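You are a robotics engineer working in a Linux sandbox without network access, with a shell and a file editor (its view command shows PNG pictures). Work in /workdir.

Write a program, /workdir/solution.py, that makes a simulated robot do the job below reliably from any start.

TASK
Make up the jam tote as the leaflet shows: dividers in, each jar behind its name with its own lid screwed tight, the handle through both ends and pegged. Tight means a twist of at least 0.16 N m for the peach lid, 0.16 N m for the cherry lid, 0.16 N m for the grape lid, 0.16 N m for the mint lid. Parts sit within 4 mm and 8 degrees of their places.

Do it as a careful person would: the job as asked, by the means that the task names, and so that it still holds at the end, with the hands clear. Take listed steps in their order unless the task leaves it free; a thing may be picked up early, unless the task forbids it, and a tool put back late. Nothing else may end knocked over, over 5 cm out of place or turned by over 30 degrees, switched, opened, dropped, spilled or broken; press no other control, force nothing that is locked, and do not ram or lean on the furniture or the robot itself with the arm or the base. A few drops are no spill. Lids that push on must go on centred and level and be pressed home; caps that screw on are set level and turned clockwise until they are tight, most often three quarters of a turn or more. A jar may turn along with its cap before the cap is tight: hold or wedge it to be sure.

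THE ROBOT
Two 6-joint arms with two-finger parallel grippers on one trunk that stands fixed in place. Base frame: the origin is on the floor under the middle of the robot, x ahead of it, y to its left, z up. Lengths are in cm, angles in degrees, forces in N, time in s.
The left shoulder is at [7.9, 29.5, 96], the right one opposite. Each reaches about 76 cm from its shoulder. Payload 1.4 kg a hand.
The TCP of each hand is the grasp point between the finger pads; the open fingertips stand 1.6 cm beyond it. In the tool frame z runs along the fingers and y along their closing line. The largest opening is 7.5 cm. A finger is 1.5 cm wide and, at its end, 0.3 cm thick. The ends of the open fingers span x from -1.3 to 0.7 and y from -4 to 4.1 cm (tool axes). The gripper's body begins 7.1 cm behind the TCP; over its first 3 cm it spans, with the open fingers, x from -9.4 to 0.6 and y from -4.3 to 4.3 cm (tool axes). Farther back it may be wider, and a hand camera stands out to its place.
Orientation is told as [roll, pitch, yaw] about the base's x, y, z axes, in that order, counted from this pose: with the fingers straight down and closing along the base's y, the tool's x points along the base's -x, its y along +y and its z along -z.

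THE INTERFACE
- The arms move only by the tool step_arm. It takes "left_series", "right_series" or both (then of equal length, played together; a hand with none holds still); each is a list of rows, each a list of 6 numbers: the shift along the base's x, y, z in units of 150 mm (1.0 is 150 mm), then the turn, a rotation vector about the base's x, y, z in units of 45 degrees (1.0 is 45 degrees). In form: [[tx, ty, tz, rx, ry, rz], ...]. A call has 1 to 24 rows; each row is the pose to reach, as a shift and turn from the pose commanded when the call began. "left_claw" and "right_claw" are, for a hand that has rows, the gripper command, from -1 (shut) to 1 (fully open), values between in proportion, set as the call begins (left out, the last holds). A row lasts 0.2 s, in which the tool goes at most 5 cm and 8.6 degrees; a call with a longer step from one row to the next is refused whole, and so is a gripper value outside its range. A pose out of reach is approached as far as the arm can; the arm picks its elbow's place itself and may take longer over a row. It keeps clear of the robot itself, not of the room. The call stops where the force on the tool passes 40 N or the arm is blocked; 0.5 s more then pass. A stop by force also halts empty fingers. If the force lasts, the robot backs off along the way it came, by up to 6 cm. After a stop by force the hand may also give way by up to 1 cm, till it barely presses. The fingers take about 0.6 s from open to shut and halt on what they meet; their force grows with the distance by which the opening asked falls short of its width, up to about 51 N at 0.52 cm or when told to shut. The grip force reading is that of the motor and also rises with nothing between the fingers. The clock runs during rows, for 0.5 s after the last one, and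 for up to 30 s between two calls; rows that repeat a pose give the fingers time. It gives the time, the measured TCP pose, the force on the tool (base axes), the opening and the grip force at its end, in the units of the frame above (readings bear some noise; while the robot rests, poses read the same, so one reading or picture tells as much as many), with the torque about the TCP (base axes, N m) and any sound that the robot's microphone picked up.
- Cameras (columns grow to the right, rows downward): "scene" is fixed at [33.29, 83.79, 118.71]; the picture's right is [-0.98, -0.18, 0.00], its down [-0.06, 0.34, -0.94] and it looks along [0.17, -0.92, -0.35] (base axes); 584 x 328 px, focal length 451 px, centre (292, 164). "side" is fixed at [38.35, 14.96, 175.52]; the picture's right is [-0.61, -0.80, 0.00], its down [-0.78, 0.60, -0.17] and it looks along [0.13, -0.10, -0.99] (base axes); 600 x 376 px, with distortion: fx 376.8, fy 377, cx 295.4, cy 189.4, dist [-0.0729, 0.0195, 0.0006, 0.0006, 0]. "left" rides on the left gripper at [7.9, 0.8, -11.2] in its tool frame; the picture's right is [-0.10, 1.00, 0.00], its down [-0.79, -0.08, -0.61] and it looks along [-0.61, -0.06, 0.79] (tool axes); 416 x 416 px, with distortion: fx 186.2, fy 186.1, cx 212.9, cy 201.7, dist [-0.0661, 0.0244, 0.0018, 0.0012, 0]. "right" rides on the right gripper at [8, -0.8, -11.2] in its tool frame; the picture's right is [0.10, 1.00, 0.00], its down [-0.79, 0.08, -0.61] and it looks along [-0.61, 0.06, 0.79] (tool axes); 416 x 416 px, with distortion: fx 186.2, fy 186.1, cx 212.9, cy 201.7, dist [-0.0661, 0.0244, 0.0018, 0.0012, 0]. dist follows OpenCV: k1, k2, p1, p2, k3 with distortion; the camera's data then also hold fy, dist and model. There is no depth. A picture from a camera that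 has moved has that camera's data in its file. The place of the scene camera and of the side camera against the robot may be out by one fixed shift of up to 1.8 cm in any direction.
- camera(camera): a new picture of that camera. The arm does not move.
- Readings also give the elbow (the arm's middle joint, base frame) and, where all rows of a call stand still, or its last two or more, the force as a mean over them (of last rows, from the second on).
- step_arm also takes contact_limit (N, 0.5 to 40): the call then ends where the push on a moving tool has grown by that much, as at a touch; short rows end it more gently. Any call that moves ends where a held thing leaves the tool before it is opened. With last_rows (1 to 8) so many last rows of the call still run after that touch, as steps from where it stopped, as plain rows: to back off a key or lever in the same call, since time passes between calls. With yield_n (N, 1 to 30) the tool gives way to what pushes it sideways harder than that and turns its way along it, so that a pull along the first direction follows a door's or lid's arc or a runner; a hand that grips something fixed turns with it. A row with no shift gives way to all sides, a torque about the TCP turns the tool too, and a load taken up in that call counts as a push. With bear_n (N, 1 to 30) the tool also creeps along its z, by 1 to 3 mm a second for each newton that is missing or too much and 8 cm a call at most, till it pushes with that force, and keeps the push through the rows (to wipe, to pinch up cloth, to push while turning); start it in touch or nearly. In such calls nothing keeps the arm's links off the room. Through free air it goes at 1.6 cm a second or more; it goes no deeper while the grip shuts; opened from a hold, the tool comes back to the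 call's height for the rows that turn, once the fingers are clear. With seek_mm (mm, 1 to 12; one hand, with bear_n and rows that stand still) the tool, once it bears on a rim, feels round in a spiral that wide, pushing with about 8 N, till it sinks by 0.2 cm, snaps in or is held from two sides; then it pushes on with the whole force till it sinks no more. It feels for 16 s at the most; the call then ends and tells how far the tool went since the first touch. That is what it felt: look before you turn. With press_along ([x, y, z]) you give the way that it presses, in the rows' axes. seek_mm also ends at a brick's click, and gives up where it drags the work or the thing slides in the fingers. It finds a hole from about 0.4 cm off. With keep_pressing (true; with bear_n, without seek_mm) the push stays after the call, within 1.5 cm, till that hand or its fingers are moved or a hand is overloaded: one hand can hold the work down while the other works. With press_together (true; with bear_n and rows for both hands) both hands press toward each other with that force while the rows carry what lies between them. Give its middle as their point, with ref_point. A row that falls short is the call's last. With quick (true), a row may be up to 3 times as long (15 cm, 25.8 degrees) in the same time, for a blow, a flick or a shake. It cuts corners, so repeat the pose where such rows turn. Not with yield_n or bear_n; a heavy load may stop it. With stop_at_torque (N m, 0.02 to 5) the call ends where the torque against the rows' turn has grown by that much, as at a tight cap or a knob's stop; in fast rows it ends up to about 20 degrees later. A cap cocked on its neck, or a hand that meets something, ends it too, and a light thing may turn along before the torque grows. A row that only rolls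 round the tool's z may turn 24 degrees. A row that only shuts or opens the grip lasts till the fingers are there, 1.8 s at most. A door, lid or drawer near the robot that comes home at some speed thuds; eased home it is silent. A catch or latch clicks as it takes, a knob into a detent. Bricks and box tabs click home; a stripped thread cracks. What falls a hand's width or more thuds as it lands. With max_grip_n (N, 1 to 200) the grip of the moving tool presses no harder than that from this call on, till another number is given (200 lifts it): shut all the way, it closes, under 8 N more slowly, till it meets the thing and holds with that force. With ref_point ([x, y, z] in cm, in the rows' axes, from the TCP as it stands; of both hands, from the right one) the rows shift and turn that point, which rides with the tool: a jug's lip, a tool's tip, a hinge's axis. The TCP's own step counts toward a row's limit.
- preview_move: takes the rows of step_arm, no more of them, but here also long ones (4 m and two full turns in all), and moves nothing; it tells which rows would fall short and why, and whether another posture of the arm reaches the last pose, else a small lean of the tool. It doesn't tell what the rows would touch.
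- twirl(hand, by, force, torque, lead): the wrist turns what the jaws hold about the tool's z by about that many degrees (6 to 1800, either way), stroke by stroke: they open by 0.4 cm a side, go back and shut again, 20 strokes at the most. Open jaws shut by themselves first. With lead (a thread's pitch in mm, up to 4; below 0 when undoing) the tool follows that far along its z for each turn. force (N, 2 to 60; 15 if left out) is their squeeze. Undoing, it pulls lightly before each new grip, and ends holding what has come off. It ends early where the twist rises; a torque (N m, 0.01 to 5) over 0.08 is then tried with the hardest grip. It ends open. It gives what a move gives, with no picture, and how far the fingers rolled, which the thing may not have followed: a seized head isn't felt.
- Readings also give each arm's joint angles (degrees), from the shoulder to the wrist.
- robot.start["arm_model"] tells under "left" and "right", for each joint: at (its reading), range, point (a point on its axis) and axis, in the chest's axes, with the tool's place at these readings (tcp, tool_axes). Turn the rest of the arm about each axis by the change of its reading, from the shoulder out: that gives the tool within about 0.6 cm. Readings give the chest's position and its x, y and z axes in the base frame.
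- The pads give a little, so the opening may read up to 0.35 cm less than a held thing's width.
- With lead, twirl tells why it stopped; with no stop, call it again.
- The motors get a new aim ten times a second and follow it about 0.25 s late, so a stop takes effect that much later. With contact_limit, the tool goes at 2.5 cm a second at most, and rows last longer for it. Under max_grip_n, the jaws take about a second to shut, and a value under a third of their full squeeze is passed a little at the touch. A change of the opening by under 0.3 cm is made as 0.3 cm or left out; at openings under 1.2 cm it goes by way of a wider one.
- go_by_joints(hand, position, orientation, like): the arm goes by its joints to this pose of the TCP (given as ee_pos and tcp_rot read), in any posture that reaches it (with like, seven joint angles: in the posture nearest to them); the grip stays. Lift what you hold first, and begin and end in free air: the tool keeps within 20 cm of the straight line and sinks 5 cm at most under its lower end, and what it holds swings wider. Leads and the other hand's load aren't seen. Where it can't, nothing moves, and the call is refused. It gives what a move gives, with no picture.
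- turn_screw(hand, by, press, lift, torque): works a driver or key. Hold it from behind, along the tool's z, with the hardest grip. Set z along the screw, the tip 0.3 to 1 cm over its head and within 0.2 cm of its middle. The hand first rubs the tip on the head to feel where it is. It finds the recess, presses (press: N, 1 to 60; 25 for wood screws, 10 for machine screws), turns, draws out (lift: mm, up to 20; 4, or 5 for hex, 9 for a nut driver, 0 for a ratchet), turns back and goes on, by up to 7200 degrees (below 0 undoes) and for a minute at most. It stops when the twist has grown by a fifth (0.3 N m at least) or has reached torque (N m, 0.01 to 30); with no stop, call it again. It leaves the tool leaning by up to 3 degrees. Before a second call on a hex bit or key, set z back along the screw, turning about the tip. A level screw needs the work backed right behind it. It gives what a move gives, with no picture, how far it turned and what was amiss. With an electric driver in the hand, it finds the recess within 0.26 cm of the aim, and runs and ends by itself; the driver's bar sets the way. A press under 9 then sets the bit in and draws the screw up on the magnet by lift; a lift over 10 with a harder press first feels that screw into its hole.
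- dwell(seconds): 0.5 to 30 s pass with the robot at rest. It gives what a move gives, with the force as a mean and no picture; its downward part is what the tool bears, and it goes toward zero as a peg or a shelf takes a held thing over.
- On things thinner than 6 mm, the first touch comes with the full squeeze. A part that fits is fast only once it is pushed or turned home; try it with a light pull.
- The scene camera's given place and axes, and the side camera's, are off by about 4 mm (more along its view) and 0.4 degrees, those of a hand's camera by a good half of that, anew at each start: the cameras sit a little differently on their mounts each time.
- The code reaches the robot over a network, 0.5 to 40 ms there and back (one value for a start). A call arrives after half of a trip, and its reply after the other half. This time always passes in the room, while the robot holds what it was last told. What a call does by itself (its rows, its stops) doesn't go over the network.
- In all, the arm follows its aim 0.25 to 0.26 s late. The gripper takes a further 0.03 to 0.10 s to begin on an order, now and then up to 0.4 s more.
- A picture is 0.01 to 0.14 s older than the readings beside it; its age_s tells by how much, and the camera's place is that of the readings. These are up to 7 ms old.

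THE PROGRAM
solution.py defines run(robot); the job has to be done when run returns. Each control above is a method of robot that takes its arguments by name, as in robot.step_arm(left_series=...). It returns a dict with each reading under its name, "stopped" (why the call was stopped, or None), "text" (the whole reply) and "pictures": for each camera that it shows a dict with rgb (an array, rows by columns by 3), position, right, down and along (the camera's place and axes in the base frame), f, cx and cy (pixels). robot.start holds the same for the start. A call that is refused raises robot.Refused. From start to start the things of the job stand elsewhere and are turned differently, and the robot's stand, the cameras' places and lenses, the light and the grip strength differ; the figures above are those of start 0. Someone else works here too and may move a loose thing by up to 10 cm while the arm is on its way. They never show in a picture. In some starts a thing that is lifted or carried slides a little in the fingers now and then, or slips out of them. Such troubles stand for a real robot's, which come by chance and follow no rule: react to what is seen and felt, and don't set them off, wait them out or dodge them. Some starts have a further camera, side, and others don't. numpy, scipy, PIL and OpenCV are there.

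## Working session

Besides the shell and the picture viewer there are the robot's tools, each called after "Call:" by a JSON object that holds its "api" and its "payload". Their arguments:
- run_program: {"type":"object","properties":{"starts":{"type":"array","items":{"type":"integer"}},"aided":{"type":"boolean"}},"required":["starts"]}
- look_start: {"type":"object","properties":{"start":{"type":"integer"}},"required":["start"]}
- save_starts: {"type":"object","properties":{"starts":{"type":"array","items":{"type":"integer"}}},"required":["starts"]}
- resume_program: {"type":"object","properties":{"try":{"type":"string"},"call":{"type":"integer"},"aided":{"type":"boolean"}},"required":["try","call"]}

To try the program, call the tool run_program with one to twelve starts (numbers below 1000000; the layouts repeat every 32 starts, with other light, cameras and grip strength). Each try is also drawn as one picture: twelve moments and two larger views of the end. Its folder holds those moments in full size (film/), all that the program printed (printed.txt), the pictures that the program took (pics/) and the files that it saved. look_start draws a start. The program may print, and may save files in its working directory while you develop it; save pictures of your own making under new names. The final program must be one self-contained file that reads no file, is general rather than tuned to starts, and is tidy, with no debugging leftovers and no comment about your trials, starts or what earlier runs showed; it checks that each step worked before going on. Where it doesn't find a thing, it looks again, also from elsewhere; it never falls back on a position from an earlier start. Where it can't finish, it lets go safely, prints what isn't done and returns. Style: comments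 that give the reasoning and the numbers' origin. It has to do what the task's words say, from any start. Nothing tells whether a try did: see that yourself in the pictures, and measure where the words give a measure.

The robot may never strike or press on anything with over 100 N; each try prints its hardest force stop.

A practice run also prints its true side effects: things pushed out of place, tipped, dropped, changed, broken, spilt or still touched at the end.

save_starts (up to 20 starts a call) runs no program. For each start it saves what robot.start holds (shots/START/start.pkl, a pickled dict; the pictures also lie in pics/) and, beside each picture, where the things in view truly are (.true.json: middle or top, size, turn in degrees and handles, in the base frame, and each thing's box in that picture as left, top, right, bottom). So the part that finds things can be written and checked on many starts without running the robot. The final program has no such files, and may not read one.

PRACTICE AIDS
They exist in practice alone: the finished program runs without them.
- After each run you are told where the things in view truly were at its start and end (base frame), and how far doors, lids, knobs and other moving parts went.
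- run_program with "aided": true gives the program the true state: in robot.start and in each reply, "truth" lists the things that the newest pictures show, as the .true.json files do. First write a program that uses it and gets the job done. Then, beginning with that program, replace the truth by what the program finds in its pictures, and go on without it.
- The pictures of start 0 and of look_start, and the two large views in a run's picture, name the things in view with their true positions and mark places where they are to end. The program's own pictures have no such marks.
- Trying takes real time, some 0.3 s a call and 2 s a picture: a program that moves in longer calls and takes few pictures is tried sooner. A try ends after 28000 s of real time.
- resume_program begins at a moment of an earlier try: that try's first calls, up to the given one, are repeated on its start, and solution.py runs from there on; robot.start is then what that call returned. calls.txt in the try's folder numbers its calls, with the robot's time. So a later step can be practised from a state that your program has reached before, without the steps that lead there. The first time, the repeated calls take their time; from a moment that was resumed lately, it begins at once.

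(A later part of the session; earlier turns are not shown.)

```bash
cd /workdir; for d in runs/031_*; do echo $d; grep -E "dipped|felt|set_in|PRINT|TROUBLE|Trouble|STOP" $d/dev.txt | cut -c1-150; done
```

```text
runs/031_start3
[32] dipped [0.14 0.02 3.12 0.4  0.51 0.24] 3.1999999999999997
[33] felt [-0.27  0.15  2.22  0.22  0.63  0.29] 3.1999999999999997
[33] set_in calls 9 1.4s 
[38] PRINT divider [-0.09  0.06  0.12  0.34  0.33 -0.83] (0.9041127982825674, 13)
[58] dipped [-0.    0.02  2.86  1.86  0.27  0.04] 3.1999999999999997
[59] felt [-0.34  0.15  2.12  0.05  0.98  0.01] 3.1999999999999997
[59] set_in calls 7 1.2s 
[64] PRINT divider [-0.12  0.03 -0.03  0.27  0.58 -0.53] (0.8361908220271428, 46)
[64] PRINT real 21.19770383834839 155.0564091205597 calls 64 clock 119.1 99.2
runs/031_start5
[32] dipped [-0.04  0.08  3.04  1.67  0.18 -0.46] 3.1999999999999997
[33] felt [-0.19  0.14  2.34  0.06  0.67  0.19] 3.1999999999999997
[33] set_in calls 9 1.4s 
[39] PRINT divider [-0.12  0.03 -0.09  0.2   0.08 -1.23] (0.7146614904339087, 35)
[63] pick TROUBLE the divider was moved
    raise Trouble(f"the {thing.name} was moved")
<run_path>.Trouble: the divider was moved
runs/031_start6
[44] dipped [ 0.27 -0.35  3.19 -0.82 -0.3  -0.02] 3.1999999999999997
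[45] felt [ 0.29 -0.32  3.26 -0.49 -1.   -0.08] 3.1999999999999997
[46] felt [ 0.36 -0.27  3.25 -0.57 -1.23  0.1 ] 3.1999999999999997
[52] dipped [-0.11  0.1   2.52  0.73  0.85  0.2 ] 3.1999999999999997
[52] set_in calls 26 4.2s 
[57] PRINT divider [-0.02  0.04 -0.02  0.78  0.34 -0.64] (0.9177346252616045, 16)
[80] dipped [ 0.12  0.06  3.11 -1.35  0.14  0.36] 3.1999999999999997
[81] felt [-0.28 -0.09  2.15 -0.03  0.63 -0.13] 3.1999999999999997
[81] set_in calls 9 1.3s 
[86] PRINT divider [-0.12 -0.07 -0.03 -0.3   0.45  0.76] (0.9087999752281699, 49)
[86] PRINT real 19.860865831375122 202.99180555343628 calls 86 clock 134.9 157.7
runs/031_start7
[54] dipped [ 0.01  0.1   2.52  1.18  0.47 -0.26] 3.1999999999999997
[54] set_in calls 6 1.3s 
[60] PRINT divider [ 0.02 -0.07  0.   -0.64 -0.93 -0.2 ] (0.8799859171633725, 22)
[101] dipped [-0.18 -0.02  2.56 -1.38  1.03 -0.15] 3.1999999999999997
[101] set_in calls 10 1.2s 
[106] PRINT divider [-0.08  0.    0.01  0.58 -0.03  1.  ] (0.8402755135677596, 41)
[106] PRINT real 18.11530375480652 180.4656364917755 calls 106 clock 158.2 178.6
```

```bash
cd /workdir; sed -n '/^\[39\] PRINT/,$p' runs/031_start5/dev.txt | cut -c1-200 | head -24; echo; grep -E "^\[(4[0-9]|5[0-3])\]" runs/031_start5/moves.txt | cut -c1-230; echo; sed -n '7,22p' runs/031_start7/dev.txt | cut -c1-180; echo; sed -n '11,22p' runs/031_start6/dev.txt | cut -c1-180; grep -E "^\[(2[6-9]|3[0-9]|4[0-6])\]" runs/031_start6/moves.txt | cut -c1-230
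```

```text
[39] PRINT divider [-0.12  0.03 -0.09  0.2   0.08 -1.23] (0.7146614904339087, 35)
[41] travel calls 1 0.1s left at [-26.   36.   26.2] course -10 tilt 15 q [   6. -101.   92.   84.    4.   13.] err [ 0.02  0.05 -0.04]
[43] travel calls 2 0.3s right at [-11.14   1.04   5.12] course -1 tilt 50 q [ 43. -55. 101.   4.  31.  32.] err [0.23 0.21 0.28]
[44] look True 0.4s r 0.72/1442 [ 0.18 -0.11 -0.08] | divider 0.76/49 [ 0.08 -0.05  0.    0.02  0.02  0.44]
[46] look True 0.5s r 0.70/1279 [ 0.03 -0.03  0.06] | divider 0.32/53 [ 0.03  0.2   0.   -0.01 -0.01 -1.36]
[48] travel calls 2 0.2s right at [-10.11  -3.72   9.7 ] course -1 tilt 46 q [ 34. -66. 103.  11.  20.  29.] err [-0.05 -0.12  0.03]
[49] look True 0.4s r 0.76/1547 [ 0.   -0.01 -0.03]
[49] search_for calls 3 1.4s 
[57] settle calls 8 0.2s (False, array([ 0.11, -0.28, -0.  , -0.26, -0.02, -0.07]))
[60] look True 0.5s r 0.68/1207 [ 0.01 -0.06 -0.02] | divider 0.26/49 [-0.05  0.63 -0.   -0.01 -0.   -1.81]
[62] travel calls 2 0.2s right at [-11.96  -4.4    7.6 ] course 0 tilt 44 q [ 32. -67. 110.   5.  14.  31.] err [-0.09 -0.16  0.  ]
[63] look True 0.4s r 0.73/1507 [ 0.05 -0.01  0.02]
[63] search_for calls 3 1.4s 
[63] pick TROUBLE the divider was moved
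[63] Traceback (most recent call last):
  File "solution.py", line 2003, in run
    else: _run(_Robot(robot))
          ~~~~^^^^^^^^^^^^^^^
  File "solution.py", line 1919, in run
    work(World(robot))
    ~~~~^^^^^^^^^^^^^^
  File "solution.py", line 2023, in work
    fit_into_tote(world, divider, pose((0, y, FLOOR_Z)), (0, 0, 2.5), (0, 180), DIVIDER_T, 200, (0.07, 0.07, 0.25), (3, 1.5, 0.9))
    ~~~~~~~~~~~~~^^^^^^^^^^^^^^^^^^^^^^^^^^^^^^^^^^^^^^^^^^^^^^^^^^^^^^^^^^^^^^^^^^^^^^^^^^^^^^^^^^^^^^^^^^^^^^^^^^^^^^^^^^^^^^^^^

[41] l q [   5.6 -100.8   91.6   84.1    4.1   13.2] asked [ 40.51 -50.54  18.97  62.38  28.72  38.77] first [ 0.96 -3.06  0.92  1.84  0.68  0.74] miss [-0.32 -0.19  0.07 -0.03 -0.27  0.02] j - xyz miss [-0.03 -0.05  0.04] F [ 1.4
[43] r q [ 42.9 -55.  100.8   3.7  31.2  32. ] asked [ 29.08  -7.37  36.34 -63.79  81.78  99.99] first [ 1.84 -0.78  2.11 -3.65  5.33  6.51] miss [-0.02  0.02  0.66 -0.34 -0.12  0.12] j - xyz miss [-0.24 -0.19 -0.29] F [-0.1 -0.1 
[45] r q [ 44.3 -51.9  98.2   4.1  34.7  32.6] asked [ 1.53  3.94 -2.96 -0.86  0.39  1.09] first [ 0.43  1.09 -0.79 -0.27  0.11  0.31] miss [-0.18 -0.81  0.34  1.2   3.06 -0.49] j - xyz miss [ 0.19 -1.18  0.54] F [-4.8 -5.9  5.8]
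[47] r q [ 43.7 -63.9  92.8  21.2  33.2  32.3] asked [ -0.12 -12.    -5.55  17.43  -0.07  -0.11] first [-0.01 -1.26 -0.21  1.47 -0.01 -0.01] miss [-0.4  -0.01  0.17 -0.25 -1.35 -0.2 ] j - xyz miss [ 0.02  0.04 -0.18] F [ 0.3 -0.2 
[48] r q [ 34.3 -66.1 103.2  11.3  20.4  28.6] asked [ -9.44  -2.44  10.76 -10.32 -12.55  -3.55] first [-2.62 -0.68  2.99 -2.87 -3.48 -0.99] miss [-0.04  0.23 -0.44  0.37 -0.27 -0.13] j - xyz miss [ 0.06  0.09 -0.02] F [ 1.6  2.5 
[50] r q [ 44.8 -51.8  99.1   3.1  35.2  31.9] asked [ 11.02  15.27  -4.36 -10.28  11.4    4.44] first [ 11.02  15.27  -4.36 -10.28  11.4    4.44] miss [-0.49 -0.94  0.34  2.1   3.4  -1.12] j 111111 xyz miss [ 0.2  -1.7   0.49] F 
[51] r q [ 45.1 -51.8 100.9  -0.3  36.3  33.9] asked [ 1.09  0.14  1.86 -3.2  -2.1   2.62] first [ 0.6   0.08  1.02 -1.76 -1.15  1.44] miss [-0.76 -0.12 -0.07 -0.18  3.19 -0.63] j 111111 xyz miss [ 0.86 -1.23  0.5 ] F [ 0.3 -2.2  
[52] r q [ 45.2 -51.4  98.5   3.7  35.9  31.6] asked [ 0.    0.6  -2.53  3.1  -4.47 -1.13] first [ 0.    0.6  -2.53  3.1  -4.47 -1.13] miss [ 0.03 -0.25  0.04  0.9   4.09 -1.18] j 011111 xyz miss [ 0.32 -1.25  0.43] F [-1.2 -6.   
[53] r q [ 45.5 -50.7  96.    6.9  36.6  33.3] asked [-0.03  1.65 -2.24  0.2  -2.79  2.68] first [-0.01  0.91 -1.23  0.11 -1.54  1.48] miss [ 0.32 -0.9  -0.18  3.02  3.45 -1.04] j 011111 xyz miss [-0.18 -1.15  0.6 ] F [-3.6 -7.2  

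[14] travel calls 1 0.0s left at [-11.2    7.47   6.62] course -0 tilt 50 q [-43. -59. 101.   5. -30. -30.] err [-0.12  0.26 -0.42]
[15] look True 0.5s l 0.78/1275 [0.36 0.25 0.16] | divider 0.61/37 [ 0.07  0.05  0.   -0.02  0.01  0.28]
[17] look True 0.4s l 0.70/1121 [-0.02  0.02 -0.04] | divider 0.55/36 [0.13 0.03 0.   0.01 0.02 0.79]
[25] settle calls 8 0.2s (False, array([ 0.13,  0.03,  0.29, -0.21, -0.05, -0.3 ]))
[28] look True 0.4s l 0.68/1125 [ 0.    0.02 -0.01] | divider 0.70/31 [ 0.01  0.01  0.   -0.01  0.01 -0.09]
[36] settle calls 8 0.1s (False, array([ 0.13, -0.06,  0.23,  0.15, -0.86,  0.06]))
[39] look True 0.5s l 0.71/1146 [0.02 0.04 0.01] | divider 0.66/33 [-0.01 -0.    0.   -0.    0.02  0.16]
[43] settle calls 4 0.1s (True, array([ 0.14, -0.04,  0.02, -0.23,  0.17, -0.3 ]))
[45] pick calls 33 2.9s left divider gap 0.30
[46] travel calls 1 0.0s left at [-0.67  5.28  9.63] course 0 tilt 50 q [-36. -46.  73.  18. -26. -25.] err [ 0.09 -0.1   0.04]
[47] travel calls 1 0.0s right at [-9.48 -5.82 11.78] course 89 tilt 50 q [ 14. -46.  62.  72. -49. -70.] err [0.26 0.04 0.1 ]
[48] look True 0.6s l 0.78/1696 [-0.03 -0.04 -0.01] | tote 0.83/1254 [ 0.03  0.01  0.   -0.   -0.06 -0.15] | divider 0.58/22 [-0.03 -0.05  0.    0.34 -0.45  0.01]
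[51] look True 1.2s l 0.76/1620 [-0.02  0.05 -0.05] r 0.83/1139 [-0.41 -0.02  0.  ] | tote 0.85/1948 [-0.01 -0.01  0.   -0.01  0.04 -0.04] | divider 0.40/49 [-0.08  0.09 -0.03  0.5
[53] settle calls 2 0.0s (True, array([-0.05,  0.  ,  0.19, -0.81,  0.03,  0.32]))
[54] dipped [ 0.01  0.1   2.52  1.18  0.47 -0.26] 3.1999999999999997
[54] set_in calls 6 1.3s 

[23] pick calls 11 1.4s left divider gap 0.31
[24] travel calls 1 0.0s left at [-0.72  5.29  9.41] course 0 tilt 50 q [-36. -46.  72.  19. -26. -30.] err [ 0.12 -0.09  0.13]
[25] travel calls 1 0.0s right at [-9.77 -5.7  12.06] course 89 tilt 50 q [ 13. -49.  67.  66. -51. -67.] err [0.22 0.13 0.1 ]
[26] look True 0.7s l 0.83/1594 [-0.02 -0.08  0.03] | tote 0.85/1182 [ 0.04 -0.    0.   -0.01 -0.07 -0.09] | divider 0.61/27 [-0.02 -0.09  0.08 -0.28  0.76  0.09]
[29] look True 1.2s l 0.81/1615 [-0.05  0.02 -0.03] r 0.81/1079 [0.21 0.1  0.14] | tote 0.86/1887 [-0.01 -0.01 -0.    0.01  0.08  0.07] | divider 0.65/49 [-0.17  0.08  0.    0.31 -
[33] settle calls 4 0.1s (True, array([-0.02, -0.02, -0.09, -1.36, -0.06,  0.1 ]))
[35] look True 1.3s l 0.81/1644 [-0.02 -0.04 -0.01] r 0.81/1072 [ 0.01 -0.02 -0.  ] | tote 0.86/1933 [-0.01  0.    0.   -0.01 -0.01 -0.01] | divider 0.68/49 [-0.02 -0.02  0.01  0.2
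[43] settle calls 8 0.2s (False, array([-0.02,  0.14,  0.14,  0.32, -0.29, -0.12]))
[44] dipped [ 0.27 -0.35  3.19 -0.82 -0.3  -0.02] 3.1999999999999997
[45] felt [ 0.29 -0.32  3.26 -0.49 -1.   -0.08] 3.1999999999999997
[46] felt [ 0.36 -0.27  3.25 -0.57 -1.23  0.1 ] 3.1999999999999997
[49] look True 1.2s l 0.81/1622 [-0.04  0.02 -0.09] r 0.82/1094 [ 0.   -0.02 -0.01] | tote 0.86/1932 [-0.01  0.02  0.    0.01  0.01  0.09] | divider 0.71/48 [-0.06  0.03 -0.1   0.3
[27] l q [-36.2 -43.7  74.1  13.7 -26.8 -28.9] asked [-0.17  2.12  2.07 -5.17 -0.62  0.58] first [-0.05  0.56  0.63 -1.45 -0.17  0.16] miss [ 0.    0.05  0.   -0.21  0.01  0.15] j - xyz miss [ 0.05 -0.02  0.01] F [-0.5 -0.1  1. ]
[30] l q [-36.2 -43.9  73.4  15.1 -25.6 -29.5] asked [ 0.   -0.09 -0.39  1.18  1.53 -0.7 ] first [ 0.   -0.09 -0.39  1.18  1.53 -0.7 ] miss [ 0.01 -0.14 -0.34  0.23 -0.35  0.1 ] j 011111 xyz miss [0.16 0.02 0.31] F [-0.7 -0.7 -1.1
[31] l q [-36.3 -42.5  71.6  15.9 -26.2 -28.1] asked [-0.01  1.54 -1.86  0.87 -0.95  1.4 ] first [-0.01  0.85 -1.02  0.48 -0.53  0.77] miss [-0.04 -0.12  0.08 -0.01  0.34 -0.02] j 011111 xyz miss [-0.06 -0.12  0.04] F [-2.   2.6 -
[32] l q [-35.2 -42.4  71.2  16.5 -27.2 -27.9] asked [ 0.82  0.    0.    0.   -1.09  0.  ] first [ 0.82  0.    0.    0.   -1.09  0.  ] miss [ 0.25  0.07 -0.4   0.54  0.13  0.14] j 100010 xyz miss [0.12 0.18 0.05] F [-1.3  1.3  0.1
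[33] l q [-36.1 -42.4  71.1  16.6 -26.2 -28. ] asked [-0.85 -0.07  0.4  -0.54  1.17 -0.14] first [-0.47 -0.04  0.22 -0.3   0.64 -0.08] miss [-0.04  0.12 -0.51  0.67 -0.18  0.1 ] j 100010 xyz miss [0.02 0.   0.06] F [-2.2  0.9  1. 
[36] l q [-36.1 -42.4  71.2  16.5 -25.9 -29. ] asked [ 0.    0.    0.    0.    0.   -1.31] first [ 0.    0.    0.    0.    0.   -1.31] miss [ 0.   -0.01  0.06 -0.14  0.32  0.28] j 000001 xyz miss [-0.02 -0.07 -0.02] F [-2.1  1.4  
[37] l q [-36.1 -42.4  71.2  16.5 -25.9 -28.1] asked [-0.    0.01 -0.06  0.14 -0.32  1.22] first [-0.    0.01 -0.03  0.08 -0.18  0.67] miss [-0.05  0.    0.05 -0.13  0.3  -0.27] j 000001 xyz miss [-0.05 -0.15 -0.03] F [-1.7  2.3  
[38] l q [-36.2 -42.3  71.   16.6 -27.4 -28.8] asked [ 0.    0.    0.    0.   -1.56 -0.81] first [ 0.    0.    0.    0.   -1.56 -0.81] miss [-0.05  0.09 -0.16  0.12  0.07  0.04] j 000011 xyz miss [-0.01 -0.08 -0.02] F [-1.   0.9  
[39] l q [-36.2 -42.3  71.1  16.4 -26.1 -27.4] asked [ 0.05 -0.09  0.16 -0.12  1.23  1.46] first [ 0.03 -0.05  0.09 -0.06  0.68  0.81] miss [-0.08  0.04 -0.03 -0.05  0.02  0.01] j 000011 xyz miss [-0.02 -0.08 -0.01] F [-0.9  0.5  
[40] l q [-34.8 -42.3  70.6  16.3 -25.7 -26.9] asked [ 1.24  0.07 -0.57 -0.42  0.19  0.45] first [ 1.24  0.07 -0.57 -0.42  0.19  0.45] miss [ 0.2  -0.04 -0.02  0.29  0.28  0.01] j 111111 xyz miss [ 0.    0.14 -0.04] F [-2.8  1.1  
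[41] l q [-35.5 -42.9  72.9  14.8 -24.5 -28.5] asked [-0.8  -0.76  2.22 -1.39  1.02 -1.51] first [-0.44 -0.42  1.22 -0.77  0.56 -0.83] miss [ 0.09  0.19  0.16 -0.11  0.11 -0.1 ] j 111111 xyz miss [-0.05  0.1  -0.26] F [ 2.6 -1.5 -
[42] l q [-35.5 -42.2  70.3  16.7 -24.5 -27.2] asked [ 0.    0.58 -2.32  1.22  0.    1.09] first [ 0.    0.58 -2.32  1.22  0.    1.09] miss [-0.05  0.07 -0.32  0.7   0.07  0.18] j 011101 xyz miss [-0.09 -0.   -0.03] F [-2.1  1.1  
[43] l q [-35.6 -42.7  72.2  15.3 -24.4 -28.8] asked [ 0.05 -0.87  2.52 -1.8  -0.07 -1.68] first [ 0.03 -0.48  1.39 -0.99 -0.04 -0.93] miss [-0.09  0.43 -0.57  0.35  0.14  0.08] j 011101 xyz miss [ 0.02 -0.16 -0.14] F [ 2.8 -1.4 -
[44] l q [-35.6 -42.5  72.9  13.6 -24.3 -28.8] asked [0. 1. 0. 0. 0. 0.] first [0. 1. 0. 0. 0. 0.] miss [ 0.02 -0.81  0.7  -1.7   0.15  0.07] j 010000 xyz miss [ 0.3  -0.24  0.72] F [-0.8  0.5  4.2]
[45] l q [-35.7 -42.7  73.6  12.6 -24.8 -28.3] asked [-0.03  0.03  0.67 -0.11 -0.38  0.34] first [-0.05 -0.06  0.84 -0.18 -0.4   0.33] miss [-0.16 -0.24 -0.01 -0.9  -0.18  0.08] j - xyz miss [ 0.23 -0.29  0.45] F [ 2.5 -0.8  1.8]
[46] l q [-35.7 -42.7  73.8  12.2 -25.  -28.4] asked [ 0.16  0.24  0.01  0.9   0.18 -0.08] first [ 0.13  0.09  0.28  0.79  0.16 -0.11] miss [-0.12 -0.23  0.16 -1.29 -0.33  0.02] j - xyz miss [ 0.29 -0.25  0.44] F [ 2.7 -1.7  1.4]
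```

```bash
cd /workdir; python3 tools/mont.py 2>&1 | tail -2; cat tools/mont.py; python3 - <<'E'
import cv2,numpy as np
ims=[cv2.imread('runs/031_start5/look%04d.jpg'%n) for n in (44,46,49,60)]
cv2.imwrite('tmp/m.jpg',np.vstack([np.hstack(ims[:2]),np.hstack(ims[2:])]))
E
```

```text
                     ~~~~~~~~^^^
IndexError: list index out of range
import sys
from PIL import Image, ImageDraw
# mont.py out scale cols crop(l,t,r,b|-) files...
out,sc,cols,crop=sys.argv[1],float(sys.argv[2]),int(sys.argv[3]),sys.argv[4]; F=sys.argv[5:]
ims=[]
for f in F:
    im=Image.open(f).convert('RGB')
    if crop!='-': im=im.crop(tuple(map(int,crop.split(','))))
    im=im.resize((int(im.width*sc),int(im.height*sc)),Image.BICUBIC); ImageDraw.Draw(im).text((3,3),f.split('/')[-1],fill=(255,255,0)); ims.append(im)
w=max(i.width for i in ims); h=max(i.height for i in ims)
W=Image.new('RGB',(w*cols,h*((len(ims)+cols-1)//cols)))
for i,im in enumerate(ims): W.paste(im,((i%cols)*w,(i//cols)*h))
W.save(out)
```

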